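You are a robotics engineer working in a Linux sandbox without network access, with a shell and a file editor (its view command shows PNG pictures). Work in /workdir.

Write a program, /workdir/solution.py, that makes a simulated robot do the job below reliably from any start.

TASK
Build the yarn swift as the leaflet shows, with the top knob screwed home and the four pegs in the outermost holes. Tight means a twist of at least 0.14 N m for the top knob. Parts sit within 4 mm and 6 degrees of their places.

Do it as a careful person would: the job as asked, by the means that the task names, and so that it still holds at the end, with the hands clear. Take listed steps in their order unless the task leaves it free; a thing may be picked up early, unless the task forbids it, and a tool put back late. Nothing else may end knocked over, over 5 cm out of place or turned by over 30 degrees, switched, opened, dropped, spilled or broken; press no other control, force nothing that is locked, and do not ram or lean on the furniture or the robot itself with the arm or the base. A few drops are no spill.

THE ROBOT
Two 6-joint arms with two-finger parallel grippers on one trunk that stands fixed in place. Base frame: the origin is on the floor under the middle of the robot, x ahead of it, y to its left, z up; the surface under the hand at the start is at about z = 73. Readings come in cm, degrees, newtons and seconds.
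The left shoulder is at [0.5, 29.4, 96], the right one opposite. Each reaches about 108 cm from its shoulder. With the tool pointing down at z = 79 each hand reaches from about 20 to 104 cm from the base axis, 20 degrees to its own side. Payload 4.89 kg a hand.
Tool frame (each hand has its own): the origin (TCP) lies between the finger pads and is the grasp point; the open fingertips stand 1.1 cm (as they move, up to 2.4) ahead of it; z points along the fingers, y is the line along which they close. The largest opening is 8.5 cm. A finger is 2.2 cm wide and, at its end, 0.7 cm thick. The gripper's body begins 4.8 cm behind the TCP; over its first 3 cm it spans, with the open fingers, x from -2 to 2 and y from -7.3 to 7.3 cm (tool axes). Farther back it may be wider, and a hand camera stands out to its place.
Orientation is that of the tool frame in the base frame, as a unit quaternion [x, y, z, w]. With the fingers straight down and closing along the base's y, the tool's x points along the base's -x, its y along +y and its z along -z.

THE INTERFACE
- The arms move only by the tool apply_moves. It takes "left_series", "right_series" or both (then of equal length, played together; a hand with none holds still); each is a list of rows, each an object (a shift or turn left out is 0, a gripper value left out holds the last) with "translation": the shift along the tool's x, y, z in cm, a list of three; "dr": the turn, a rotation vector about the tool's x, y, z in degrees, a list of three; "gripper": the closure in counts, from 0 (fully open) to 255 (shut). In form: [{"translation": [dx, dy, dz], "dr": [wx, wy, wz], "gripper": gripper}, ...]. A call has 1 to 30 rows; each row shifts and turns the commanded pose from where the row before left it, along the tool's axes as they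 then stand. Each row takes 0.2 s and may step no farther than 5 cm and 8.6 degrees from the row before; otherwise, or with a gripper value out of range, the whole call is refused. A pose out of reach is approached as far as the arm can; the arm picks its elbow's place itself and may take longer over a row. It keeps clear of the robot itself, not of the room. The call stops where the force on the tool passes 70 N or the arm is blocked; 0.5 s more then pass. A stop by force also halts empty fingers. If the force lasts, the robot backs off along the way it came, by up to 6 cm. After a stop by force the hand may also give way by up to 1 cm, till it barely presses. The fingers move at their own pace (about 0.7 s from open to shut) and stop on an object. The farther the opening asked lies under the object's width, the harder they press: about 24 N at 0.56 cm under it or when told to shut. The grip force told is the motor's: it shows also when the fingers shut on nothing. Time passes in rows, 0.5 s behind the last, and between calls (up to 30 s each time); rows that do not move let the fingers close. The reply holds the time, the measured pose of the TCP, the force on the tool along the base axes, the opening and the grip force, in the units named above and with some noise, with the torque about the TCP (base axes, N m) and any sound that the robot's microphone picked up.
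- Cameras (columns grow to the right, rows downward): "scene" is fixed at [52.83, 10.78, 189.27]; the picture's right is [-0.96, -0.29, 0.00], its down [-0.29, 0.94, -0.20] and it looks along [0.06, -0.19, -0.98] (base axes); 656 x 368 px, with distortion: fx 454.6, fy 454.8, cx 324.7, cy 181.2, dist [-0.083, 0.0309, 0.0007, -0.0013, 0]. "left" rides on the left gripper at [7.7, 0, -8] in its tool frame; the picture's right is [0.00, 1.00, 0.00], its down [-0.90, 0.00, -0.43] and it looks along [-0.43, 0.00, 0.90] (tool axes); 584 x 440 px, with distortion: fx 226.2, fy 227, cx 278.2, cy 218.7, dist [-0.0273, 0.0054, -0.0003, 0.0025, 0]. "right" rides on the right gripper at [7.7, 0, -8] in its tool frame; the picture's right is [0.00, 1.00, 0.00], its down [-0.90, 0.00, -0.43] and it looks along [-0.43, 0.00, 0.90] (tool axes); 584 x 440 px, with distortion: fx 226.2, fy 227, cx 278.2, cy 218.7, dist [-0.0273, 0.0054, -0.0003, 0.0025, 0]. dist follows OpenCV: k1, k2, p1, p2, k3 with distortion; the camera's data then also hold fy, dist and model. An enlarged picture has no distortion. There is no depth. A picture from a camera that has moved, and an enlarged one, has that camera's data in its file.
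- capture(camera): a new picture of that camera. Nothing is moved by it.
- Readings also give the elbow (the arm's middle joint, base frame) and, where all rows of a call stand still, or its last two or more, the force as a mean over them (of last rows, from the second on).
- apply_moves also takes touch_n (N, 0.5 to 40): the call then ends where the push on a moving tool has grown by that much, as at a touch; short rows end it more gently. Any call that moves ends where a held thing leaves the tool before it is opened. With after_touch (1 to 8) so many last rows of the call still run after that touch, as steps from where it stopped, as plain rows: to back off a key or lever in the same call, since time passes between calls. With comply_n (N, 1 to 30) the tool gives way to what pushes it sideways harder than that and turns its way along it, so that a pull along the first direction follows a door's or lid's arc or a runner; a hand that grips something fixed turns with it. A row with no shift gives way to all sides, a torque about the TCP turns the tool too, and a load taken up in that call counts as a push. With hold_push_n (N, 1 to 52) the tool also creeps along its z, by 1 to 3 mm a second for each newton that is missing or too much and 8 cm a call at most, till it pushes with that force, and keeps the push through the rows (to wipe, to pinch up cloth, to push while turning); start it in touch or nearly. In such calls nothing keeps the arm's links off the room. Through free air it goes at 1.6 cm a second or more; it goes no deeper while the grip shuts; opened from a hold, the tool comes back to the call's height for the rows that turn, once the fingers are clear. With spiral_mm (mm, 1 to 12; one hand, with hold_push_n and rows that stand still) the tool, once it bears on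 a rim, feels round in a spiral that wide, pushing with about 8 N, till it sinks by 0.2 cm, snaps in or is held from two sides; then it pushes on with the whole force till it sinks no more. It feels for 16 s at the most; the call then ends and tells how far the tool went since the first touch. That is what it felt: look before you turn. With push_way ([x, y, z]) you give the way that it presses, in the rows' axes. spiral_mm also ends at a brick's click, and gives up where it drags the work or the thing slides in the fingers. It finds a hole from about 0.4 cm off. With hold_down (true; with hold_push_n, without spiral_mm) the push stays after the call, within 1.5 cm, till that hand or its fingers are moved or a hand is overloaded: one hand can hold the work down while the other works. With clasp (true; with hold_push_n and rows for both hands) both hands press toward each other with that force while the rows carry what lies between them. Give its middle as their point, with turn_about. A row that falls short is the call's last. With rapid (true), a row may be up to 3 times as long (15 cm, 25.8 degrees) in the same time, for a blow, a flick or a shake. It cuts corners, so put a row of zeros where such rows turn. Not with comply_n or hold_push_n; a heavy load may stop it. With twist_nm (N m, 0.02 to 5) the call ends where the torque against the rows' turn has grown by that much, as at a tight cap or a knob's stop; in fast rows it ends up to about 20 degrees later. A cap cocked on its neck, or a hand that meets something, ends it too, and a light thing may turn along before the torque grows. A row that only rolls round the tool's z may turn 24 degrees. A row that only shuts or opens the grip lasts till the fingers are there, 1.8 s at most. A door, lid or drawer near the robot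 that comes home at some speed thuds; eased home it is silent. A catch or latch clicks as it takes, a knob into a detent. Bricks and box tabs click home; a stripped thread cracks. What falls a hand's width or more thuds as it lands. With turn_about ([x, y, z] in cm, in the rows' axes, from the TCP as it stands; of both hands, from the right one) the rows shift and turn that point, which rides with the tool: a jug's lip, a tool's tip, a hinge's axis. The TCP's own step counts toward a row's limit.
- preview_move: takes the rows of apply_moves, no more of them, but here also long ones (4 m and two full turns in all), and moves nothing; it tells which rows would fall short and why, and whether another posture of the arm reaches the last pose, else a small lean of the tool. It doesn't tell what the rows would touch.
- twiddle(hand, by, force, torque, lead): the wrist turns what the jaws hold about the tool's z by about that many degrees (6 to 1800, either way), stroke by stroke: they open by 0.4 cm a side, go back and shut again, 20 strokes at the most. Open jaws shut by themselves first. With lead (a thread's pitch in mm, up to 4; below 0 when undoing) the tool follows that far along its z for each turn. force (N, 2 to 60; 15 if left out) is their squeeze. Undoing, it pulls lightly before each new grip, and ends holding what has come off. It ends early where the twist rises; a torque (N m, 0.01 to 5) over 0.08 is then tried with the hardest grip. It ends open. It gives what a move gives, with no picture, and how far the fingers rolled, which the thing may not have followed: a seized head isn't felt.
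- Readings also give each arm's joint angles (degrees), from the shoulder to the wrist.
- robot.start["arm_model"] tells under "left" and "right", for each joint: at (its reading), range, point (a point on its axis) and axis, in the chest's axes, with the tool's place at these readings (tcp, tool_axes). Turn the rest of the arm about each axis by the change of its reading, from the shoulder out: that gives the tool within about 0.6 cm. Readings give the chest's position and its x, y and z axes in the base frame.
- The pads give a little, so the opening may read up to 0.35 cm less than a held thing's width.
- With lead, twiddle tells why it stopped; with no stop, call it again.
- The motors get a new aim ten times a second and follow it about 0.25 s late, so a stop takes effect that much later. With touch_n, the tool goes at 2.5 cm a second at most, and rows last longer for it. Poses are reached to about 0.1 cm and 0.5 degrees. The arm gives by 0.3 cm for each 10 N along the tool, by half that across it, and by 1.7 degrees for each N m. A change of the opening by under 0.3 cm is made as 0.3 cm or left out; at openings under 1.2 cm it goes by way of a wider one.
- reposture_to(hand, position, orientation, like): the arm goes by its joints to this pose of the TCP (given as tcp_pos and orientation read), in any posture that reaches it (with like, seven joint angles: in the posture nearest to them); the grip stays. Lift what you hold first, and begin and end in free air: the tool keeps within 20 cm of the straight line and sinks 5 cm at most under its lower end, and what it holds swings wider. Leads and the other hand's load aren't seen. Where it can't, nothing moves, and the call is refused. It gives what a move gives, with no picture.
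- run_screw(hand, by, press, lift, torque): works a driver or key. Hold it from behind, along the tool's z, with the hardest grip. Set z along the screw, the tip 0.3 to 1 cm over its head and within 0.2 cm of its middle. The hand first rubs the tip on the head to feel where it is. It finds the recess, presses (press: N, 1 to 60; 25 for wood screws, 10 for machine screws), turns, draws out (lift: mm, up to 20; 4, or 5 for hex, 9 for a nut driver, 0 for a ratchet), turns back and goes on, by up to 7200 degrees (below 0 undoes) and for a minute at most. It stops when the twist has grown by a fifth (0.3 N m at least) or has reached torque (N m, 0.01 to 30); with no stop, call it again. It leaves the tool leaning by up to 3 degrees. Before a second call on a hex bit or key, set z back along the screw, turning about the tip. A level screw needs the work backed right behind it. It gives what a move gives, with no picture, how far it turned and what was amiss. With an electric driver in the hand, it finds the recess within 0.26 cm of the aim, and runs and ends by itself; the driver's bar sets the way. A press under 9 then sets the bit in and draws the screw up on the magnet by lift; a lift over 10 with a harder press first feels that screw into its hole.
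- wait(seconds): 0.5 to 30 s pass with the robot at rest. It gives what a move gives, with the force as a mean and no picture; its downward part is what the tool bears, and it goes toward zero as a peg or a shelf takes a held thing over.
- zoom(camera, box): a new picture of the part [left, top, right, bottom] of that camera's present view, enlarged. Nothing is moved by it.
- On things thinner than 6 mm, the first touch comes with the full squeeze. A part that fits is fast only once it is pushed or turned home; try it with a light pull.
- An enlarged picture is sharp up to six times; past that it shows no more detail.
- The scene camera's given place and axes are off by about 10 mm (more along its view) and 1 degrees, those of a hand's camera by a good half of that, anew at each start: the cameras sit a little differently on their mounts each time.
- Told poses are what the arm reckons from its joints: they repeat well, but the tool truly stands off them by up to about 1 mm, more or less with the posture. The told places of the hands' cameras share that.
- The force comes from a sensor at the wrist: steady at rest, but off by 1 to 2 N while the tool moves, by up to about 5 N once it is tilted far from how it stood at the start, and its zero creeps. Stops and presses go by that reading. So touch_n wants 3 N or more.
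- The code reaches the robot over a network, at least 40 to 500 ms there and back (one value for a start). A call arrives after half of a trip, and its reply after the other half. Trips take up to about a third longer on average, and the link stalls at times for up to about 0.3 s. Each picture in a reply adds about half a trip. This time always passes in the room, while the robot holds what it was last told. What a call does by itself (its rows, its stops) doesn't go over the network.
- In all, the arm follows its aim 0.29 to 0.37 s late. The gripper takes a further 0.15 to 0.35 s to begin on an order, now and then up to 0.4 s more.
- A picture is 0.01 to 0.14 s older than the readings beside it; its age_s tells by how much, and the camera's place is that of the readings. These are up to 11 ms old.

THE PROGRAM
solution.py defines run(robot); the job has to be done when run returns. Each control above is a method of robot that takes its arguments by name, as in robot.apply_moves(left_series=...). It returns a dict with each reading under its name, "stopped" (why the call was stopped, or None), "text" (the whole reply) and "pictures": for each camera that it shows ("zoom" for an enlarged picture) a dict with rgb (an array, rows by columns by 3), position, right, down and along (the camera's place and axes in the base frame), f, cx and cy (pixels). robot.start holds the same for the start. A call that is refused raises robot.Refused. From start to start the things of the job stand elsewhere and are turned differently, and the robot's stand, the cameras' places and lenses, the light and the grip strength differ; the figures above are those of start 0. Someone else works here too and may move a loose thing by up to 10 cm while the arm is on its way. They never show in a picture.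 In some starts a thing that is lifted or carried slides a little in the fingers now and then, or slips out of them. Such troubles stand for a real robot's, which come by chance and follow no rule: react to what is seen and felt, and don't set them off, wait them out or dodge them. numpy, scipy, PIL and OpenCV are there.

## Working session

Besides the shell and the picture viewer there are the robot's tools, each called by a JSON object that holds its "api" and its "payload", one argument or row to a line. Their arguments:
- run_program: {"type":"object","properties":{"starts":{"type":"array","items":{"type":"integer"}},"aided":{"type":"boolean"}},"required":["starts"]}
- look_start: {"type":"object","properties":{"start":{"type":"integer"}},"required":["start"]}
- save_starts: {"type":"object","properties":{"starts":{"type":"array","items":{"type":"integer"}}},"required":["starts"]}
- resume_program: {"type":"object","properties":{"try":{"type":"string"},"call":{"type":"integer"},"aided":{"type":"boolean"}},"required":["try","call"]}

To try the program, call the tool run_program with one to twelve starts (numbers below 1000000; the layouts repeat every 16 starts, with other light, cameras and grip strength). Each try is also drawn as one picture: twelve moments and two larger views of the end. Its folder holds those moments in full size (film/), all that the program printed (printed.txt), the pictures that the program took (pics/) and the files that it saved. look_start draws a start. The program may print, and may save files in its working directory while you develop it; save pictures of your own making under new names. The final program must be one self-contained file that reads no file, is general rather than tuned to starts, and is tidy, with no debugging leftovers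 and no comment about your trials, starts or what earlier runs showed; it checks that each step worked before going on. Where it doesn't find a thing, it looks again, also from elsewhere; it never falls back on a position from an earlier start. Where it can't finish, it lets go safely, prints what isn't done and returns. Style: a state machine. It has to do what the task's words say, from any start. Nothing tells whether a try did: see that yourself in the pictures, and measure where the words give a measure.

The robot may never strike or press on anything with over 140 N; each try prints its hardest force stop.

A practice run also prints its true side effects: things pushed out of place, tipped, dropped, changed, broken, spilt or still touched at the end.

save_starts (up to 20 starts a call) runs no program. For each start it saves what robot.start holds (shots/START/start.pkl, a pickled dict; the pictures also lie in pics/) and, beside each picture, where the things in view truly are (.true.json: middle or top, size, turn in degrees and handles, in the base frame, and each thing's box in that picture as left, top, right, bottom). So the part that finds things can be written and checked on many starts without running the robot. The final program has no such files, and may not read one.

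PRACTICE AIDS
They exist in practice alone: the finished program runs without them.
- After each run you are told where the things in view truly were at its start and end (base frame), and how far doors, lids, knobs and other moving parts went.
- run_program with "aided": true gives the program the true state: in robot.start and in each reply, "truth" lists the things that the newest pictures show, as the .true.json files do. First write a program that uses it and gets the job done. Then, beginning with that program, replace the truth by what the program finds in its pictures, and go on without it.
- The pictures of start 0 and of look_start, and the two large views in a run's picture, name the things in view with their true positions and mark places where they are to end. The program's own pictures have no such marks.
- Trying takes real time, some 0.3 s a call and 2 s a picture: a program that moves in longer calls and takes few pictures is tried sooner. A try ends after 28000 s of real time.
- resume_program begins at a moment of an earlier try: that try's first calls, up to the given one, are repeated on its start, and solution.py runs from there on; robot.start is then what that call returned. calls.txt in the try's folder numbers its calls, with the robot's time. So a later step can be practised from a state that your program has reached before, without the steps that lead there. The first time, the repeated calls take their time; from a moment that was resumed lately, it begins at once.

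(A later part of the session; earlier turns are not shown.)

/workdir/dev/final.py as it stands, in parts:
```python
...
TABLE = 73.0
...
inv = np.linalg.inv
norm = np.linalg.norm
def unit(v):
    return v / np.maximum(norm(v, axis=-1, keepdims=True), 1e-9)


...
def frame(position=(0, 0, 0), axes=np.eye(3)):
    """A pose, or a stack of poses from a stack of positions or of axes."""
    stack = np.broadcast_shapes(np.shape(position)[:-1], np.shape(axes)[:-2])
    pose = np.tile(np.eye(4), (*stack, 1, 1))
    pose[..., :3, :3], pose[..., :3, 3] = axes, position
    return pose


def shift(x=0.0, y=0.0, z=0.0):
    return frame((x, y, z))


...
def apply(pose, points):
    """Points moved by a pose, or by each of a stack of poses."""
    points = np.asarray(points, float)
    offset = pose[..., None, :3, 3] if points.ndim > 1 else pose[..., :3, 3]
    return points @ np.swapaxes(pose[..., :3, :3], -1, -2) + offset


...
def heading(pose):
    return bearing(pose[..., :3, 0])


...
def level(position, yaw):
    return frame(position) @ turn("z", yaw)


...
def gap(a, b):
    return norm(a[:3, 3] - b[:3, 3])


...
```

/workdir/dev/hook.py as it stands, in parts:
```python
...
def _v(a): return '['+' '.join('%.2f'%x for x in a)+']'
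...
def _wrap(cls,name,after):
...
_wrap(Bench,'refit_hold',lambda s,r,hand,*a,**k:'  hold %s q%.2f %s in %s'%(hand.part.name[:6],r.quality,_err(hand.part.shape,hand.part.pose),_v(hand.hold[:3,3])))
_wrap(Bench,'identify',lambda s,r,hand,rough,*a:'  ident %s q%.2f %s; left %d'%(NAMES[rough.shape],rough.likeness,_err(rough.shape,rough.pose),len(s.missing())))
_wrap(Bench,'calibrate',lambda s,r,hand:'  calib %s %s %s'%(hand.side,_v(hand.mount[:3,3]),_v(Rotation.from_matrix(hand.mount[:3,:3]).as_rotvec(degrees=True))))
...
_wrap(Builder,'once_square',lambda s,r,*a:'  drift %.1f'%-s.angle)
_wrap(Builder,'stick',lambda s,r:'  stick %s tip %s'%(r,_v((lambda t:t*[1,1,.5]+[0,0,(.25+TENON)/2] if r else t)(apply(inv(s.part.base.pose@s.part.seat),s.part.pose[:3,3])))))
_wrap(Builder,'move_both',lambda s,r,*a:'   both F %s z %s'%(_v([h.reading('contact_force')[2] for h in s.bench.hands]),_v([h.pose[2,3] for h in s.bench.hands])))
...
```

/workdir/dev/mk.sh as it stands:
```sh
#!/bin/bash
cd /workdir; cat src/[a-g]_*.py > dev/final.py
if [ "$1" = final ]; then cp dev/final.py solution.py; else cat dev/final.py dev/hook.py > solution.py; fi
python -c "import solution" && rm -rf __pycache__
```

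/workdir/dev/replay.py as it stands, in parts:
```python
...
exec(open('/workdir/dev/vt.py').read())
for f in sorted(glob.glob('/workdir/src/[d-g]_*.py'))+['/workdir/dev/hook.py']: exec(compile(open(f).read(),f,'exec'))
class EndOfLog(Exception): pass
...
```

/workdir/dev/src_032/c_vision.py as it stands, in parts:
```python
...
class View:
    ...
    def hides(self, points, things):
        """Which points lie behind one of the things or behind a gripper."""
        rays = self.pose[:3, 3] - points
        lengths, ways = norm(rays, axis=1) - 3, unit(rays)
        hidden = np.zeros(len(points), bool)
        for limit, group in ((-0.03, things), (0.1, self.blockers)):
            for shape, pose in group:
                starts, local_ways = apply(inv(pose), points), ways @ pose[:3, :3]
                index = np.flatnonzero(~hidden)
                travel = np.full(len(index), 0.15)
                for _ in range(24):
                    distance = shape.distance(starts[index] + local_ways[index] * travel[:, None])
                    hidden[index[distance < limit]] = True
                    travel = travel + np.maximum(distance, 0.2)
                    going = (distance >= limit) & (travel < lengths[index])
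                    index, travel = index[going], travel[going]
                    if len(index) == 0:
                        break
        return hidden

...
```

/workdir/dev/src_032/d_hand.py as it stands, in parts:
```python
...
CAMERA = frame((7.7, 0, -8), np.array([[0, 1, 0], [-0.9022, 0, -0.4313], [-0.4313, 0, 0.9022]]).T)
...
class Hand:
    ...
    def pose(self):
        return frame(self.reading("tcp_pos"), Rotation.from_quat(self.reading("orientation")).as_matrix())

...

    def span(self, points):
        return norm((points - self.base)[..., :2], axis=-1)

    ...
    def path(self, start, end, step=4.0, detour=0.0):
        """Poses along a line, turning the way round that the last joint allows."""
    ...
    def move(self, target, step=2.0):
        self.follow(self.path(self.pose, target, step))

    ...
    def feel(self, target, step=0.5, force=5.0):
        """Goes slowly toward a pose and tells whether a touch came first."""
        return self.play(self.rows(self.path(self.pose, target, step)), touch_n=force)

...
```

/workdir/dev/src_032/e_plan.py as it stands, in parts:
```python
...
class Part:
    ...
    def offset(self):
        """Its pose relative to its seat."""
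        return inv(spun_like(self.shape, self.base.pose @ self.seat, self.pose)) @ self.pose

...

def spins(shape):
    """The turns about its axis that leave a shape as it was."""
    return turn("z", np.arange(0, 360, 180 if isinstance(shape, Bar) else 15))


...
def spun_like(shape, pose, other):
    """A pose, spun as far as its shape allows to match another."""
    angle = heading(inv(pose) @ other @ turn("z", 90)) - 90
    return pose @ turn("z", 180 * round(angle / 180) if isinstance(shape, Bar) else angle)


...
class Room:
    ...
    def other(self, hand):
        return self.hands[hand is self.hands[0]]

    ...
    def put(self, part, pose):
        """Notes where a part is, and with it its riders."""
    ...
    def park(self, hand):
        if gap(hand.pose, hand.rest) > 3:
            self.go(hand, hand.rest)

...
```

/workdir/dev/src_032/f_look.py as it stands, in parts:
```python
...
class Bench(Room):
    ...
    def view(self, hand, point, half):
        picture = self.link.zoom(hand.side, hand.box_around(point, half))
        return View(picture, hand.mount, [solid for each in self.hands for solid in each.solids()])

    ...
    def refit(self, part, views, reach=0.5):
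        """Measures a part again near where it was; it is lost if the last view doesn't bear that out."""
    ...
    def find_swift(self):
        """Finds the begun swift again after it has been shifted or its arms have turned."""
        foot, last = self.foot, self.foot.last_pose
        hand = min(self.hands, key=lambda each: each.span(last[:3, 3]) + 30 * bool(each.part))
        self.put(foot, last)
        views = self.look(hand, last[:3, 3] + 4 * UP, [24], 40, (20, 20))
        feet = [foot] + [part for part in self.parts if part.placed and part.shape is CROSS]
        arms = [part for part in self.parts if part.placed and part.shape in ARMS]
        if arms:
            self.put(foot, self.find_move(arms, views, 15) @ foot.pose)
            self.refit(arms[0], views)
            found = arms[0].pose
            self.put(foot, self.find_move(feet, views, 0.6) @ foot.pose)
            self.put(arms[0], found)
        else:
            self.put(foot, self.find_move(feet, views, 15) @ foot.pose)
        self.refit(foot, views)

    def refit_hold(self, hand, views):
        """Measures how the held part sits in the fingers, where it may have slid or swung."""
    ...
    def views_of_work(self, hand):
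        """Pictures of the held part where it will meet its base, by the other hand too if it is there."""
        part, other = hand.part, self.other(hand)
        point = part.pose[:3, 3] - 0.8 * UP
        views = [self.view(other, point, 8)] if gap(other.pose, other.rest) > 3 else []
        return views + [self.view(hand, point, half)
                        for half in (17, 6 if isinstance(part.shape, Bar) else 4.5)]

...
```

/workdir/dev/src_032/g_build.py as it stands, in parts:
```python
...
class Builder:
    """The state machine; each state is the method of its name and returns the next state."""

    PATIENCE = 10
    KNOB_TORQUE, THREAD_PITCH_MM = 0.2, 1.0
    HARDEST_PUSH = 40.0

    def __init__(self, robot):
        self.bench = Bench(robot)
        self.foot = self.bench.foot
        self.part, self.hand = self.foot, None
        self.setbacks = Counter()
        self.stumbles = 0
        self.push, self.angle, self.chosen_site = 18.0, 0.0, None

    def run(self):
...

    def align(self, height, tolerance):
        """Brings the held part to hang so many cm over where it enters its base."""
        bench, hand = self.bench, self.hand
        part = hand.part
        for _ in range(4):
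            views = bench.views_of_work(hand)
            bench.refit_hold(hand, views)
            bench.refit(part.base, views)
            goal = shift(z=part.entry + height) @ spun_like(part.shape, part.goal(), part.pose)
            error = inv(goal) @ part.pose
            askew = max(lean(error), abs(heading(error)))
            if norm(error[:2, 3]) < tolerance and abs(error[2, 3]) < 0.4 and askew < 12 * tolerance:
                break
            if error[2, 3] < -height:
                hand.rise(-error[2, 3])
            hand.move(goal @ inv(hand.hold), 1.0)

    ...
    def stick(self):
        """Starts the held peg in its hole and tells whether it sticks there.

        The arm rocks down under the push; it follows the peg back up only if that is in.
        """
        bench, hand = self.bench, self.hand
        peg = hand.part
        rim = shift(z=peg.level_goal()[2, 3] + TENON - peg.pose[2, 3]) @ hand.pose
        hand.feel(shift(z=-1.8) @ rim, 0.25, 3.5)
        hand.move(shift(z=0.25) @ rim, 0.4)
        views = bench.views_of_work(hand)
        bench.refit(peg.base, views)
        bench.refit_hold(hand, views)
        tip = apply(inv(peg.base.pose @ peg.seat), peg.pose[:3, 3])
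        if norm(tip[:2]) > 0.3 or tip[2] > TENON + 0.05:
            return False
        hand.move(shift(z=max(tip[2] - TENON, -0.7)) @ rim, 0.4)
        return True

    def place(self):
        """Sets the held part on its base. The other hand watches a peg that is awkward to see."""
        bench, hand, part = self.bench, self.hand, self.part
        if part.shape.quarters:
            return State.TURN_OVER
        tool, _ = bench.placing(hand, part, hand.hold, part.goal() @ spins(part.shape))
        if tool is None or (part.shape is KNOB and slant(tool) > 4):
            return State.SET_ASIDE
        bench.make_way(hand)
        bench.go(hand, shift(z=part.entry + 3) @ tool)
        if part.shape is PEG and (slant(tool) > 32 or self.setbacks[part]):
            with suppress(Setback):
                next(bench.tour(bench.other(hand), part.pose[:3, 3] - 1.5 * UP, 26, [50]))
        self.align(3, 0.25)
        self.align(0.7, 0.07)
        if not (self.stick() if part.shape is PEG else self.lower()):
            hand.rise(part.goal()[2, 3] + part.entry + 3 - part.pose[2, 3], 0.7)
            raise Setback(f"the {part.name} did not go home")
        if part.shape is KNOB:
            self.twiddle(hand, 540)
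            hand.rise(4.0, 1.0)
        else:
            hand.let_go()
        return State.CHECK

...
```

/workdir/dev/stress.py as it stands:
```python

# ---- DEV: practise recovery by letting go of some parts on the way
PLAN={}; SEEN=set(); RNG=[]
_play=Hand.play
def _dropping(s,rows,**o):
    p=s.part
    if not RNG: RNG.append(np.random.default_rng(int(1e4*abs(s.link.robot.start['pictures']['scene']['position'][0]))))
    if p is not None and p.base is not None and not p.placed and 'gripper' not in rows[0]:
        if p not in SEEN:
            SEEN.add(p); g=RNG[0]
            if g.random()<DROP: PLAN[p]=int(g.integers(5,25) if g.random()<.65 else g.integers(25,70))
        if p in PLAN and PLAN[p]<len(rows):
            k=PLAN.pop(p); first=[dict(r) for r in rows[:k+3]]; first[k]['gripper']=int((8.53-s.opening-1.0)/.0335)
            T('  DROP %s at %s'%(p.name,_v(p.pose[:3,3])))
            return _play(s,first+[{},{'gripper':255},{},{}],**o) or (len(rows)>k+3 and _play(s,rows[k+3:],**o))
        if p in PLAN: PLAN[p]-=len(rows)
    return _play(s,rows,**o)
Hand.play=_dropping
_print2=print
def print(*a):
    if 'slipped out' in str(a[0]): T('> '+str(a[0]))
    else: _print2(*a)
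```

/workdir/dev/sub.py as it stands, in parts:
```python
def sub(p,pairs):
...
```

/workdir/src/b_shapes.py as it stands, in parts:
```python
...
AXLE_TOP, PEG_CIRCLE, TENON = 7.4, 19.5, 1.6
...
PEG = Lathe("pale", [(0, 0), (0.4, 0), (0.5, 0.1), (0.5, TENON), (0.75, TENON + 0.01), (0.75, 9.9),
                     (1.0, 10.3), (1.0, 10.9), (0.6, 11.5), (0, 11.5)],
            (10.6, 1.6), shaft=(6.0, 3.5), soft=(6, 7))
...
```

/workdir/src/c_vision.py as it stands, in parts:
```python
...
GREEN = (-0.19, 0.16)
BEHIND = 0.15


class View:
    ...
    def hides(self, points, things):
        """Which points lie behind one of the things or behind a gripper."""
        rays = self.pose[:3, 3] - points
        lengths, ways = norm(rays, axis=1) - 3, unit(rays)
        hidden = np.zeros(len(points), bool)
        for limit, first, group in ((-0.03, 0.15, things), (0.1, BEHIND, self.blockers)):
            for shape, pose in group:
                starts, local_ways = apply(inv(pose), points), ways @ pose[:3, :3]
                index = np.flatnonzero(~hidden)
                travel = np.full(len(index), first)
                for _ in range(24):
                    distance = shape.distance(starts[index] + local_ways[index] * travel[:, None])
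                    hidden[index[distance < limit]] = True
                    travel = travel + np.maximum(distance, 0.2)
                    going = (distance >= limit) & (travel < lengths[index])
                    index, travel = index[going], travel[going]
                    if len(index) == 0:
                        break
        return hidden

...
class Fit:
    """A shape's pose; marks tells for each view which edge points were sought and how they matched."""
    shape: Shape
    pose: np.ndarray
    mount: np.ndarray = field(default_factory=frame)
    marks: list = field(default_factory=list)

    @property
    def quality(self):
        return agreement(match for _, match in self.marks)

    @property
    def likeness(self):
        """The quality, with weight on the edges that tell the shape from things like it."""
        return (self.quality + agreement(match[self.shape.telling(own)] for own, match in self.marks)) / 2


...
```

```bash
cd /workdir && python - <<'E'
import sys; sys.path.insert(0,'dev')
from sub import sub
sub('src/c_vision.py',[("for limit, first, group in ((-0.03, 0.15, things), (0.1, BEHIND, self.blockers)):","for limit, group in ((-0.03, things), (0.1, self.blockers)):"),("np.full(len(index), first)","np.full(len(index), 0.15)"),("\nBEHIND = 0.15","")])
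sub('src/e_plan.py',[('''def spins(shape):''','''def grounded(foot):
    """A pose of the foot, stood on the table on its pads."""
    return level((*foot[:2, 3], TABLE + 0.2), heading(foot))


def spins(shape):''')])
sub('src/f_look.py',[("        self.put(foot, last)\n","        self.put(foot, grounded(last))\n"),
("        self.refit(foot, views)\n\n    def refit_hold","        self.put(foot, grounded(self.refit(foot, views).pose))\n\n    def refit_hold")])
sub('src/g_build.py',[
('''    HARDEST_PUSH = 40.0
''','''    HARDEST_PUSH = 40.0
    NUDGES = (0.0, 0.3, -0.25, 0.15, 0.55, -0.5)
'''),
('''    def align(self, height, tolerance):
        """Brings the held part to hang so many cm over where it enters its base."""
''','''    def nudge(self):
        """A change of aim for a new attempt along the line of sight, which one camera judges worst."""
        hand = self.hand
        if not self.bench.other(hand).parked:
            return frame()
        sight = unit(hand.part.pose[:3, 3] - (hand.pose @ CAMERA)[:3, 3])
        return frame(self.NUDGES[self.stumbles % len(self.NUDGES)] * sight * [1, 1, 0])

    def align(self, height, tolerance):
        """Brings the held part to hang so many cm over where it enters its base."""
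'''),
('''            goal = shift(z=part.entry + height) @ spun_like(part.shape, part.goal(), part.pose)
''','''            goal = spun_like(part.shape, part.goal(), part.pose)
            goal = self.nudge() @ shift(z=part.entry + height) @ goal
'''),
(('''        hand.move(shift(z=0.25) @ rim, 0.4)
''','''    def place(self):'''),'''        for lift, leeway in ((0.25, 0.0), (0.9, 0.35)):
            hand.move(shift(z=lift) @ rim, 0.4)
            views = bench.views_of_work(hand)
            bench.refit(peg.base, views)
            bench.refit_hold(hand, views)
            tip = peg.offset()[:3, 3]
            if norm(tip[:2]) < 0.7 and tip[2] < TENON + leeway:
                break
        else:
            return False
        if leeway:
            hand.feel(shift(z=-1.8) @ rim, 0.25, 3.5)
        hand.move(shift(z=np.clip(tip[2] - TENON, -0.7, 0)) @ rim, 0.4)
        return True

'''),
])
sub('src/d_hand.py',[('''    def span(self, points):''','''    @property
    def parked(self):
        return gap(self.pose, self.rest) < 3

    def span(self, points):''')])
sub('src/e_plan.py',[("        if gap(hand.pose, hand.rest) > 3:\n","        if not hand.parked:\n")])
sub('src/f_look.py',[("[self.view(other, point, 8)] if gap(other.pose, other.rest) > 3 else []","[] if other.parked else [self.view(other, point, 8)]")])
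sub('dev/hook.py',[("_v((lambda t:t*[1,1,.5]+[0,0,(.25+TENON)/2] if r else t)(apply(inv(s.part.base.pose@s.part.seat),s.part.pose[:3,3])))","LASTTIP[0]"),
("_wrap(Bench,'identify'","LASTTIP=['']\n_wrap(Bench,'refit_hold',lambda s,r,hand,*a,**k:LASTTIP.__setitem__(0,LASTTIP[0].split('|')[-1]+'|'+_v(hand.part.offset()[:3,3])) if hand.part.shape is PEG and hand.part.base.pose is not None else None)\n_wrap(Bench,'identify'")])
sub('dev/stress.py',[("g.random()<DROP:","g.random()<(PEGDROP if p.shape is PEG else DROP):")])
E
sed -n '/def stick/,/def place/p' src/g_build.py; for r in runs/032*; do grep -h "stick" $r/trace.txt | awk '{printf "%s ", $NF}'; done; echo; dev/tr.sh 032_start130 0 900 "took peg|stick|[0-9] > Set"; dev/tr.sh 032_start133 0 900 "TURN|[0-9] > Set|SEARCH"
```

```text
    def stick(self):
        """Starts the held peg in its hole and tells whether it sticks there.

        The arm rocks down under the push; it follows the peg back up only if that is in.
        """
        bench, hand = self.bench, self.hand
        peg = hand.part
        rim = shift(z=peg.level_goal()[2, 3] + TENON - peg.pose[2, 3]) @ hand.pose
        hand.feel(shift(z=-1.8) @ rim, 0.25, 3.5)
        for lift, leeway in ((0.25, 0.0), (0.9, 0.35)):
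            hand.move(shift(z=lift) @ rim, 0.4)
            views = bench.views_of_work(hand)
            bench.refit(peg.base, views)
            bench.refit_hold(hand, views)
            tip = peg.offset()[:3, 3]
            if norm(tip[:2]) < 0.7 and tip[2] < TENON + leeway:
                break
        else:
            return False
        if leeway:
            hand.feel(shift(z=-1.8) @ rim, 0.25, 3.5)
        hand.move(shift(z=np.clip(tip[2] - TENON, -0.7, 0)) @ rim, 0.4)
        return True

    def place(self):
1.20] 1.10] 1.38] 1.54] 1.61] 1.21] 1.61] 1.29] 1.42] 1.28] 1.44] 1.35] 1.48] 1.69] 2.83] 2.81] 1.54] 1.27] 1.22] 1.31] 1.51] 1.42] 1.55] 1.37] 0.96] 1.71] 1.29] 1.48] 1.49] 1.41] 1.60] 1.48] 1.54] 1.05] 1.63] 1.26] 1.53] 1.24] 1.82] 1.82] 1.81] 1.83] 1.84] 1.84] 1.79] 1.89] 1.78] 1.45] 1.19] 1.61] 1.11] 1.51] 1.43] 1.23] 1.50] 
467 took peg in left ang [135.23 -.40 .08] w1.96
489 stick True tip [.07 .08 1.42]
517 took peg in left ang [135.38 9.85 -.42] w1.96
522 > Setback in place: the peg in the lower arm slipped out of the fingers.
583 took peg in left ang [121.12 28.53 -.13] w1.48
604 stick True tip [.03 .08 1.28]
658 took peg in right ang [-135.33 -.22 -.53] w1.96
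678 took peg in left ang [179.63 -10.33 .31] w1.96
736 took peg in left ang [135.18 -.10 -.66] w1.96
755 stick True tip [.04 .07 1.44]
783 took peg in left ang [134.97 -.53 -.22] w1.96
806 stick True tip [.03 .03 1.35]
833 took peg in left ang [-164.93 .86 1.27] w1.96
847 took peg in right ang [-149.73 .65 -.65] w1.96
150 > Setback in place: the cross foot slipped out of the fingers.
161 SEARCH cross foot -> CHOOSE
350 > Setback in place: the upper arm slipped out of the fingers.
360 SEARCH upper arm -> CHOOSE
415 > Setback in pick: the knob is not where it was.
425 SEARCH knob -> CHOOSE
```

```bash
cd /workdir && dev/mk.sh && cat dev/stress.py >> solution.py && printf 'DROP=0.2\nPEGDROP=0.35\n' >> solution.py && python dev/mock.py 13 | cut -c1-200 && rm -rf dev/src_033 && cp -r src dev/src_033
```

```text
== 13
The yarn swift is built.
   site 4/-25 fault 8.5->1.3; cro:L p0 s0; spa:L p-18 s21; was:L p-10 s9; low:L p0 s0; upp:L p0 s0; kno:L p10 s21; TIGHT l 0.3/inf; peg:L p0 s0; peg:L p0 s0; peg:L p0 s0; peg:L p9 s9
   sim 1132s calls 321 pics 198 cpu 28s
```

{"api": "run_program", "payload": {
  "starts": [144,145,147,148,149,151,152,153,154,156,157,159],
  "aided": true
}}

```text
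start 144: the program ran to its end; ended at 1985 s after 860 calls; force stops 0; side effects: none; picture: runs/033_start144/film.png
truly, at the start (base frame, cm): swift foot middle [74.1, -0.8, 76.8], turned -100.0 degrees; cross foot middle [45.8, -23.4, 74.9], turned -43.0 degrees; spacer middle [43.7, -30.2, 74.9], turned 37.0 degrees; brass washer middle [40.7, -25.9, 74.9], turned -133.0 degrees; swift arm middle [94.2, 11.3, 75.5], turned -48.0 degrees; swift arm middle [99.2, 15.7, 75.5], turned -48.0 degrees; yarn peg middle [29.3, -22.8, 79.7], turned -133.0 degrees; yarn peg middle [33.7, -26.9, 79.7], turned -133.0 degrees; yarn peg middle [38.1, -31.0, 79.7], turned -133.0 degrees; yarn peg middle [42.5, -35.1, 79.7], turned -133.0 degrees; top knob middle [51.2, -40.5, 75.2], turned 48.0 degrees; parts board middle [41.8, -27.6, 74.3], turned -133.0 degrees; leaflet middle [84.2, -35.9, 86.3], turned -139.0 degrees
truly, at the end (base frame, cm): swift foot middle [68.0, 3.4, 76.8], turned -105.0 degrees; cross foot middle [68.0, 3.4, 74.1], turned -15.0 degrees; spacer middle [68.0, 3.4, 76.3], turned 37.0 degrees; brass washer middle [68.0, 3.4, 77.6], turned -99.0 degrees; swift arm middle [68.0, 3.5, 78.7], turned -59.0 degrees; swift arm middle [67.9, 3.5, 78.7], turned 31.0 degrees; yarn peg middle [84.5, 13.6, 83.7], turned -134.0 degrees; yarn peg middle [57.8, 20.1, 83.7], turned -160.0 degrees; yarn peg middle [51.2, -6.6, 83.7], turned -135.0 degrees; yarn peg middle [78.0, -13.2, 83.7], turned -137.0 degrees; top knob middle [68.0, 3.4, 81.1], turned 56.0 degrees
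Setback in place: the peg in the lower arm did not go home.
The yarn swift is built.
t 1985 calls 861 cpu 214

start 145: the program ran to its end; ended at 1673 s after 832 calls; force stops 0; side effects: none; picture: runs/033_start145/film.png
truly, at the start (base frame, cm): swift foot middle [73.2, 18.2, 76.8], turned -14.0 degrees; cross foot middle [69.5, -16.2, 74.9], turned 0.0 degrees; spacer middle [52.9, -18.4, 74.7], turned -20.0 degrees; brass washer middle [67.5, -21.5, 74.9], turned -90.0 degrees; swift arm middle [70.1, 38.3, 75.5], turned 1.0 degrees; swift arm middle [75.0, 46.8, 75.5], turned 0.0 degrees; yarn peg middle [57.0, -27.0, 79.7], turned -90.0 degrees; yarn peg middle [63.0, -27.0, 79.7], turned -90.0 degrees; yarn peg middle [69.0, -27.0, 79.7], turned -90.0 degrees; yarn peg middle [75.0, -27.0, 79.7], turned -90.0 degrees; top knob middle [85.4, -26.7, 75.2], turned 46.0 degrees; parts board middle [69.5, -22.0, 74.3], turned -90.0 degrees; parts board middle [75.0, 43.5, 73.8], turned -90.0 degrees
truly, at the end (base frame, cm): swift foot middle [69.3, 14.2, 76.8], turned -13.0 degrees; cross foot middle [69.2, 14.2, 74.1], turned -103.0 degrees; spacer middle [69.3, 14.2, 76.3], turned -79.0 degrees; brass washer middle [69.3, 14.2, 77.6], turned -86.0 degrees; swift arm middle [69.2, 14.2, 78.7], turned 32.0 degrees; swift arm middle [69.2, 14.2, 78.7], turned -58.0 degrees; yarn peg middle [58.9, 30.7, 83.7], turned -89.0 degrees; yarn peg middle [85.7, 24.6, 83.7], turned -87.0 degrees; yarn peg middle [52.7, 3.7, 83.7], turned -89.0 degrees; yarn peg middle [79.6, -2.4, 83.7], turned -87.0 degrees; top knob middle [69.3, 14.2, 81.1], turned 56.0 degrees
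The yarn swift is built.
t 1673 calls 833 cpu 154

start 147: the program ran to its end; ended at 1697 s after 844 calls; force stops 0; side effects: none; picture: runs/033_start147/film.png
truly, at the start (base frame, cm): swift foot middle [69.7, 14.3, 76.8], turned -34.0 degrees; cross foot middle [50.1, -6.2, 74.9], turned -45.0 degrees; spacer middle [38.1, -2.6, 74.9], turned -135.0 degrees; brass washer middle [44.9, -8.5, 74.9], turned -135.0 degrees; swift arm middle [87.8, 30.4, 75.0], turned -67.0 degrees; swift arm middle [96.6, 35.7, 75.5], turned -53.0 degrees; yarn peg middle [33.6, -4.9, 79.7], turned -135.0 degrees; yarn peg middle [37.8, -9.1, 79.7], turned -135.0 degrees; yarn peg middle [42.1, -13.4, 79.7], turned -135.0 degrees; yarn peg middle [46.3, -17.7, 79.7], turned -135.0 degrees; top knob middle [52.1, -18.6, 75.2], turned 67.0 degrees; parts board middle [46.0, -10.3, 74.3], turned -135.0 degrees; leaflet middle [86.1, -13.1, 86.3], turned -134.0 degrees; parts board middle [93.9, 33.7, 73.8], turned -143.0 degrees
truly, at the end (base frame, cm): swift foot middle [67.8, 14.4, 76.8], turned -39.0 degrees; cross foot middle [67.8, 14.4, 74.1], turned -128.0 degrees; spacer middle [67.8, 14.4, 76.3], turned -163.0 degrees; swift arm middle [67.7, 14.3, 78.7], turned 7.0 degrees; swift arm middle [67.7, 14.3, 78.7], turned -83.0 degrees; yarn peg middle [48.4, 12.0, 83.8], turned -128.0 degrees; yarn peg middle [87.1, 16.8, 83.7], turned 141.0 degrees; yarn peg middle [65.3, 33.7, 83.7], turned -129.0 degrees; yarn peg middle [70.1, -5.0, 83.7], turned -129.0 degrees; top knob middle [67.8, 14.4, 81.1], turned 82.0 degrees
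The yarn swift is built.
t 1697 calls 845 cpu 162

start 148: the program ran to its end; ended at 1787 s after 793 calls; force stops 0; side effects: none; picture: runs/033_start148/film.png
truly, at the start (base frame, cm): swift foot middle [61.9, -4.8, 76.8], turned 47.0 degrees; cross foot middle [48.3, -14.6, 74.9], turned -45.0 degrees; spacer middle [36.3, -11.1, 74.9], turned -135.0 degrees; brass washer middle [43.1, -17.0, 74.9], turned -135.0 degrees; swift arm middle [94.5, 24.2, 75.5], turned -38.0 degrees; swift arm middle [98.6, 29.4, 75.5], turned -38.0 degrees; yarn peg middle [31.8, -13.4, 79.7], turned -135.0 degrees; yarn peg middle [36.1, -17.7, 79.7], turned -135.0 degrees; yarn peg middle [40.3, -21.9, 79.7], turned -135.0 degrees; yarn peg middle [44.5, -26.2, 79.7], turned -135.0 degrees; top knob middle [50.5, -34.6, 75.2], turned 170.0 degrees; parts board middle [44.2, -18.7, 74.3], turned -135.0 degrees; leaflet middle [86.4, -24.3, 86.3], turned -139.0 degrees
truly, at the end (base frame, cm): swift foot middle [62.0, -4.7, 76.8], turned 42.0 degrees; cross foot middle [62.0, -4.7, 74.1], turned -49.0 degrees; spacer middle [62.0, -4.7, 76.3], turned -138.0 degrees; brass washer middle [62.0, -4.7, 77.6], turned -117.0 degrees; swift arm middle [61.9, -4.7, 78.7], turned -94.0 degrees; swift arm middle [61.9, -4.7, 78.7], turned 176.0 degrees; yarn peg middle [42.4, -3.5, 83.7], turned -145.0 degrees; yarn peg middle [60.7, -24.2, 83.7], turned -141.0 degrees; yarn peg middle [63.1, 14.7, 83.7], turned -138.0 degrees; yarn peg middle [81.3, -6.0, 83.7], turned -135.0 degrees; top knob middle [61.9, -4.7, 81.1], turned 173.0 degrees
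The yarn swift is built.
t 1787 calls 794 cpu 163

start 149: the program ran to its end; ended at 2233 s after 1061 calls; force stops 0; side effects: none; picture: runs/033_start149/film.png
truly, at the start (base frame, cm): swift foot middle [67.4, 5.3, 76.8], turned -68.0 degrees; cross foot middle [50.5, -5.6, 74.9], turned -51.0 degrees; spacer middle [38.4, 6.2, 74.6], turned -175.0 degrees; brass washer middle [45.2, -7.4, 74.9], turned -141.0 degrees; swift arm middle [88.5, 30.8, 75.5], turned -59.0 degrees; swift arm middle [94.2, 34.3, 75.5], turned -59.0 degrees; yarn peg middle [34.3, -2.7, 79.7], turned -141.0 degrees; yarn peg middle [38.1, -7.4, 79.7], turned -141.0 degrees; yarn peg middle [41.8, -12.0, 79.7], turned -141.0 degrees; yarn peg middle [45.6, -16.7, 79.7], turned -141.0 degrees; top knob middle [49.3, -22.2, 75.2], turned 166.0 degrees; leaflet middle [87.2, -13.9, 86.3], turned -128.0 degrees; parts board middle [91.4, 32.6, 73.8], turned -149.0 degrees; parts board middle [46.0, -9.2, 74.3], turned -141.0 degrees
truly, at the end (base frame, cm): swift foot middle [58.6, 11.8, 76.8], turned -65.0 degrees; cross foot middle [58.6, 11.8, 74.1], turned 25.0 degrees; swift arm middle [58.5, 11.7, 78.7], turned -20.0 degrees; swift arm middle [58.5, 11.8, 78.7], turned -110.0 degrees; yarn peg middle [65.2, 30.1, 83.7], turned -148.0 degrees; yarn peg middle [76.9, 5.1, 83.7], turned -146.0 degrees; yarn peg middle [40.2, 18.4, 83.7], turned -145.0 degrees; yarn peg middle [51.8, -6.6, 83.7], turned -85.0 degrees; top knob middle [58.6, 11.8, 81.1], turned 169.0 degrees
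Setback in site: the foot is not where it was.
The yarn swift is built.
t 2233 calls 1062 cpu 310

start 151: the program ran to its end; ended at 12017 s after 3953 calls; force stops 0; side effects: swift peg0 on the floor; picture: runs/033_start151/film.png
truly, at the start (base frame, cm): swift foot middle [71.7, -7.1, 76.8], turned -57.0 degrees; cross foot middle [46.9, -31.1, 74.9], turned -39.0 degrees; spacer middle [32.0, -25.7, 74.9], turned -35.0 degrees; brass washer middle [42.0, -34.0, 74.9], turned -129.0 degrees; swift arm middle [88.4, 6.0, 75.5], turned -35.0 degrees; swift arm middle [92.2, 11.4, 75.5], turned -35.0 degrees; yarn peg middle [30.4, -31.7, 79.7], turned -129.0 degrees; yarn peg middle [35.0, -35.5, 79.7], turned -129.0 degrees; yarn peg middle [39.7, -39.2, 79.7], turned -129.0 degrees; yarn peg middle [44.4, -43.0, 79.7], turned -129.0 degrees; top knob middle [50.1, -47.8, 75.2], turned -73.0 degrees; parts board middle [43.2, -35.6, 74.3], turned -129.0 degrees; leaflet middle [83.6, -38.1, 86.3], turned -131.0 degrees
truly, at the end (base frame, cm): swift foot middle [69.7, -3.1, 76.8], turned -48.0 degrees; cross foot middle [69.8, -3.1, 74.1], turned 43.0 degrees; spacer middle [69.8, -3.1, 76.3], turned -22.0 degrees; brass washer middle [69.8, -3.1, 77.6], turned -116.0 degrees; swift arm middle [69.8, -3.2, 78.7], turned -2.0 degrees; swift arm middle [69.8, -3.1, 78.7], turned -92.0 degrees; yarn peg middle [69.8, 28.6, 0.9], turned 176.0 degrees; yarn peg middle [89.2, -3.9, 83.7], turned -58.0 degrees; yarn peg middle [50.3, -2.5, 83.7], turned -132.0 degrees; yarn peg middle [44.4, -42.8, 79.7], turned -129.0 degrees; top knob middle [69.7, -3.1, 81.1], turned -68.0 degrees; parts board middle [43.2, -35.5, 74.3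], turned -129.0 degrees
While searching: the right hand has no clear way.
Setback in search: the peg in the upper arm was not found.
Setback in search: the peg in the upper arm was not found.
Setback in search: the peg in the upper arm was not found.
Setback in search: the peg in the upper arm was not found.
Setback in search: the peg in the upper arm was not found.
Setback in search: the peg in the upper arm was not found.
Setback in search: the peg in the upper arm was not found.
Setback in search: the peg in the upper arm was not found.
Setback in search: the peg in the upper arm was not found.
Not done: peg in the upper arm, peg in the upper arm.
t 12016 calls 3954 cpu 6800

start 152: the program ran to its end; ended at 2706 s after 1070 calls; force stops 0; side effects: none; picture: runs/033_start152/film.png
truly, at the start (base frame, cm): swift foot middle [75.3, -1.8, 76.8], turned -152.0 degrees; cross foot middle [48.3, -21.7, 74.9], turned -45.0 degrees; spacer middle [33.6, -28.7, 74.6], turned 139.0 degrees; brass washer middle [43.1, -24.0, 74.9], turned -135.0 degrees; swift arm middle [96.1, 15.8, 75.5], turned -30.0 degrees; swift arm middle [99.4, 21.5, 75.5], turned -30.0 degrees; yarn peg middle [31.8, -20.5, 79.7], turned -135.0 degrees; yarn peg middle [36.1, -24.7, 79.7], turned -135.0 degrees; yarn peg middle [40.3, -29.0, 79.7], turned -135.0 degrees; yarn peg middle [44.5, -33.2, 79.7], turned -135.0 degrees; top knob middle [54.9, -41.1, 74.8], turned 29.0 degrees; leaflet middle [81.7, -29.8, 86.3], turned -140.0 degrees; parts board middle [44.2, -25.8, 74.3], turned -135.0 degrees
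truly, at the end (base frame, cm): swift foot middle [69.2, 4.0, 76.8], turned -146.0 degrees; cross foot middle [69.2, 4.0, 74.1], turned -57.0 degrees; spacer middle [69.3, 4.1, 76.3], turned -140.0 degrees; brass washer middle [69.2, 4.0, 77.6], turned -57.0 degrees; swift arm middle [69.2, 4.1, 78.7], turned -100.0 degrees; swift arm middle [69.2, 4.1, 78.7], turned -10.0 degrees; yarn peg middle [88.4, 0.7, 83.7], turned 53.0 degrees; yarn peg middle [72.7, 23.3, 83.7], turned -165.0 degrees; yarn peg middle [65.8, -15.1, 83.7], turned -130.0 degrees; yarn peg middle [50.0, 7.5, 83.7], turned -136.0 degrees; top knob middle [69.2, 4.0, 81.1], turned 50.0 degrees
The yarn swift is built.
t 2706 calls 1071 cpu 428

start 153: the program ran to its end; ended at 2121 s after 955 calls; force stops 0; side effects: none; picture: runs/033_start153/film.png
truly, at the start (base frame, cm): swift foot middle [58.9, 5.0, 76.8], turned 66.0 degrees; cross foot middle [57.6, -20.9, 74.9], turned -178.0 degrees; spacer middle [39.6, -20.8, 74.9], turned -72.0 degrees; brass washer middle [53.3, -26.7, 74.9], turned -91.0 degrees; swift arm middle [65.9, 39.2, 75.5], turned 10.0 degrees; swift arm middle [64.8, 45.7, 75.5], turned 10.0 degrees; yarn peg middle [42.7, -32.0, 79.7], turned -91.0 degrees; yarn peg middle [48.7, -32.1, 79.7], turned -91.0 degrees; yarn peg middle [54.7, -32.2, 79.7], turned -91.0 degrees; yarn peg middle [60.7, -32.3, 79.7], turned -91.0 degrees; top knob middle [60.5, -27.9, 75.2], turned 168.0 degrees; parts board middle [55.3, -27.2, 74.3], turned -91.0 degrees; leaflet middle [90.8, 6.9, 86.3], turned -86.0 degrees; parts board middle [65.3, 42.5, 73.8], turned -80.0 degrees
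truly, at the end (base frame, cm): swift foot middle [56.4, 10.4, 76.8], turned 75.0 degrees; cross foot middle [56.4, 10.4, 74.1], turned 165.0 degrees; spacer middle [56.4, 10.4, 76.3], turned -63.0 degrees; brass washer middle [56.4, 10.4, 77.6], turned -84.0 degrees; swift arm middle [56.3, 10.4, 78.7], turned -58.0 degrees; swift arm middle [56.3, 10.4, 78.7], turned 31.0 degrees; yarn peg middle [46.0, 26.9, 83.7], turned -99.0 degrees; yarn peg middle [66.7, -6.1, 83.7], turned -88.0 degrees; yarn peg middle [73.1, 20.4, 83.7], turned 163.0 degrees; yarn peg middle [39.7, 0.4, 83.7], turned -131.0 degrees; top knob middle [56.4, 10.4, 81.1], turned 175.0 degrees
Setback in site: the foot is not where it was.
The yarn swift is built.
t 2121 calls 956 cpu 246

start 154: the program ran to its end; ended at 1503 s after 775 calls; force stops 0; side effects: none; picture: runs/033_start154/film.png
truly, at the start (base frame, cm): swift foot middle [58.4, -5.3, 76.8], turned 92.0 degrees; cross foot middle [44.7, -16.7, 74.9], turned -51.0 degrees; spacer middle [34.3, -14.3, 74.9], turned 41.0 degrees; brass washer middle [39.3, -18.5, 74.9], turned -141.0 degrees; swift arm middle [84.5, 17.2, 75.5], turned -31.0 degrees; swift arm middle [89.8, 20.7, 75.5], turned -32.0 degrees; yarn peg middle [28.4, -13.8, 79.7], turned -141.0 degrees; yarn peg middle [32.2, -18.5, 79.7], turned -141.0 degrees; yarn peg middle [35.9, -23.1, 79.7], turned -141.0 degrees; yarn peg middle [39.7, -27.8, 79.7], turned -141.0 degrees; top knob middle [43.4, -24.3, 75.2], turned 143.0 degrees; leaflet middle [81.5, -29.8, 86.3], turned -125.0 degrees; parts board middle [88.1, 17.9, 73.8], turned -122.0 degrees; parts board middle [40.2, -20.4, 74.3], turned -141.0 degrees
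truly, at the end (base frame, cm): swift foot middle [56.4, -1.3, 76.8], turned 72.0 degrees; cross foot middle [56.5, -1.3, 74.1], turned -18.0 degrees; spacer middle [56.4, -1.3, 76.3], turned 37.0 degrees; swift arm middle [56.4, -1.3, 78.7], turned -63.0 degrees; swift arm middle [56.4, -1.2, 78.7], turned 27.0 degrees; yarn peg middle [73.8, 7.7, 83.7], turned -144.0 degrees; yarn peg middle [65.4, -18.6, 83.7], turned -145.0 degrees; yarn peg middle [47.5, 16.0, 83.7], turned -143.0 degrees; yarn peg middle [39.1, -10.2, 83.7], turned -144.0 degrees; top knob middle [56.4, -1.3, 81.1], turned 146.0 degrees
The yarn swift is built.
t 1503 calls 776 cpu 154

start 156: the program ran to its end; ended at 1489 s after 788 calls; force stops 0; side effects: none; picture: runs/033_start156/film.png
truly, at the start (base frame, cm): swift foot middle [68.4, 6.8, 76.8], turned 103.0 degrees; cross foot middle [59.2, -17.9, 74.6], turned -41.0 degrees; spacer middle [38.2, 5.0, 74.9], turned 118.0 degrees; brass washer middle [43.1, -8.4, 74.9], turned -139.0 degrees; swift arm middle [88.1, 27.7, 75.5], turned -31.0 degrees; swift arm middle [91.5, 33.4, 75.5], turned -31.0 degrees; yarn peg middle [32.0, -4.2, 79.7], turned -139.0 degrees; yarn peg middle [36.0, -8.7, 79.7], turned -139.0 degrees; yarn peg middle [39.9, -13.2, 79.7], turned -139.0 degrees; yarn peg middle [43.9, -17.7, 79.7], turned -139.0 degrees; top knob middle [50.8, -20.3, 75.2], turned -139.0 degrees; parts board middle [44.0, -10.3, 74.3], turned -139.0 degrees; parts board middle [89.8, 30.5, 73.8], turned -121.0 degrees; leaflet middle [96.0, -12.4, 86.3], turned -138.0 degrees
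truly, at the end (base frame, cm): swift foot middle [64.4, 10.8, 76.8], turned 109.0 degrees; cross foot middle [64.4, 10.7, 74.1], turned 19.0 degrees; spacer middle [64.4, 10.7, 76.3], turned 119.0 degrees; brass washer middle [64.4, 10.8, 77.6], turned -118.0 degrees; swift arm middle [64.4, 10.8, 78.7], turned -25.0 degrees; swift arm middle [64.4, 10.7, 78.7], turned -116.0 degrees; yarn peg middle [56.1, -6.8, 83.7], turned -133.0 degrees; yarn peg middle [72.8, 28.3, 83.7], turned -134.0 degrees; yarn peg middle [46.8, 19.1, 83.7], turned -135.0 degrees; yarn peg middle [82.0, 2.4, 83.7], turned 120.0 degrees; top knob middle [64.4, 10.8, 81.1], turned -126.0 degrees
The yarn swift is built.
t 1489 calls 789 cpu 155

start 157: the program ran to its end; ended at 2037 s after 1031 calls; force stops 0; side effects: none; picture: runs/033_start157/film.png
truly, at the start (base frame, cm): swift foot middle [49.0, 50.9, 76.8], turned -141.0 degrees; cross foot middle [45.5, 15.1, 74.9], turned -5.0 degrees; spacer middle [28.1, 10.5, 74.6], turned 83.0 degrees; brass washer middle [43.1, 10.0, 74.9], turned -95.0 degrees; swift arm middle [52.4, 74.5, 75.5], turned 5.0 degrees; swift arm middle [51.9, 81.1, 75.5], turned 5.0 degrees; yarn peg middle [32.1, 5.4, 79.7], turned -95.0 degrees; yarn peg middle [38.1, 4.9, 79.7], turned -95.0 degrees; yarn peg middle [44.1, 4.3, 79.7], turned -95.0 degrees; yarn peg middle [50.1, 3.8, 79.7], turned -95.0 degrees; top knob middle [60.8, -1.3, 74.9], turned 171.0 degrees; parts board middle [45.0, 9.3, 74.3], turned -95.0 degrees
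truly, at the end (base frame, cm): swift foot middle [48.9, 55.2, 76.8], turned -127.0 degrees; cross foot middle [48.9, 55.2, 74.1], turned -37.0 degrees; spacer middle [48.9, 55.2, 76.3], turned 65.0 degrees; brass washer middle [48.9, 55.2, 77.6], turned -120.0 degrees; swift arm middle [48.9, 55.2, 78.7], turned -80.0 degrees; swift arm middle [48.9, 55.2, 78.7], turned 10.0 degrees; yarn peg middle [29.7, 51.9, 83.7], turned 44.0 degrees; yarn peg middle [68.1, 58.8, 83.7], turned -96.0 degrees; yarn peg middle [52.3, 36.1, 83.7], turned -105.0 degrees; yarn peg middle [45.5, 74.5, 83.7], turned -101.0 degrees; top knob middle [48.9, 55.2, 81.1], turned -165.0 degrees; parts board middle [52.2, 77.8, 73.8], turned -85.0 degrees
Setback in pick: the left hand was stopped in row 2 (left hand): the held thing left the tool; the commanded pose is now the measured one.
Setback in pick: the fingers missed the washer.
Setback in pick: the washer is not where it was.
Setback in place: the peg in the upper arm did not go home.
Setback in place: the peg in the upper arm did not go home.
The yarn swift is built.
t 2037 calls 1032 cpu 220

start 159: the program ran to its end; ended at 1831 s after 628 calls; force stops 0; side effects: none; picture: runs/033_start159/film.png
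truly, at the start (base frame, cm): swift foot middle [63.3, -7.8, 76.8], turned 146.0 degrees; cross foot middle [51.2, -28.1, 74.9], turned -49.0 degrees; spacer middle [33.8, -23.3, 74.9], turned 54.0 degrees; brass washer middle [44.0, -31.4, 74.9], turned -134.0 degrees; swift arm middle [100.7, 16.1, 73.9], turned -57.0 degrees; swift arm middle [92.8, 17.9, 75.5], turned -57.0 degrees; yarn peg middle [32.6, -28.0, 79.7], turned -134.0 degrees; yarn peg middle [36.9, -32.2, 79.7], turned -134.0 degrees; yarn peg middle [41.2, -36.4, 79.7], turned -134.0 degrees; yarn peg middle [45.5, -40.6, 79.7], turned -134.0 degrees; top knob middle [48.1, -36.6, 75.2], turned 117.0 degrees; parts board middle [45.0, -33.1, 74.3], turned -134.0 degrees; leaflet middle [89.5, -33.6, 86.3], turned -140.0 degrees
truly, at the end (base frame, cm): swift foot middle [63.4, -7.9, 76.8], turned 145.0 degrees; cross foot middle [63.4, -7.9, 74.1], turned 56.0 degrees; spacer middle [63.4, -7.9, 76.3], turned 49.0 degrees; brass washer middle [63.3, -7.9, 77.6], turned -4.0 degrees; swift arm middle [63.3, -7.9, 78.7], turned 8.0 degrees; swift arm middle [63.4, -7.9, 78.7], turned 98.0 degrees; yarn peg middle [32.7, -28.0, 79.7], turned -134.0 degrees; yarn peg middle [44.0, -10.5, 84.9], turned -127.0 degrees; yarn peg middle [98.2, -11.0, 73.9], turned 148.0 degrees; yarn peg middle [45.6, -40.6, 79.7], turned -134.0 degrees; top knob middle [63.4, -7.9, 81.1], turned 121.0 degrees; parts board middle [45.1, -33.2, 74.3], turned -134.0 degrees
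Setback in pick: no hand can take the peg in the lower arm.
Setback in pick: no hand can take the peg in the lower arm.
Setback in pick: no hand can take the peg in the lower arm.
Setback in pick: no hand can take the peg in the lower arm.
Setback in pick: no hand can take the peg in the lower arm.
Setback in pick: no hand can take the peg in the lower arm.
Setback in pick: no hand can take the peg in the lower arm.
Setback in pick: no hand can take the peg in the lower arm.
Setback in pick: no hand can take the peg in the lower arm.
Not done: peg in the lower arm, peg in the lower arm, peg in the upper arm, peg in the upper arm.
t 1831 calls 629 cpu 357
```

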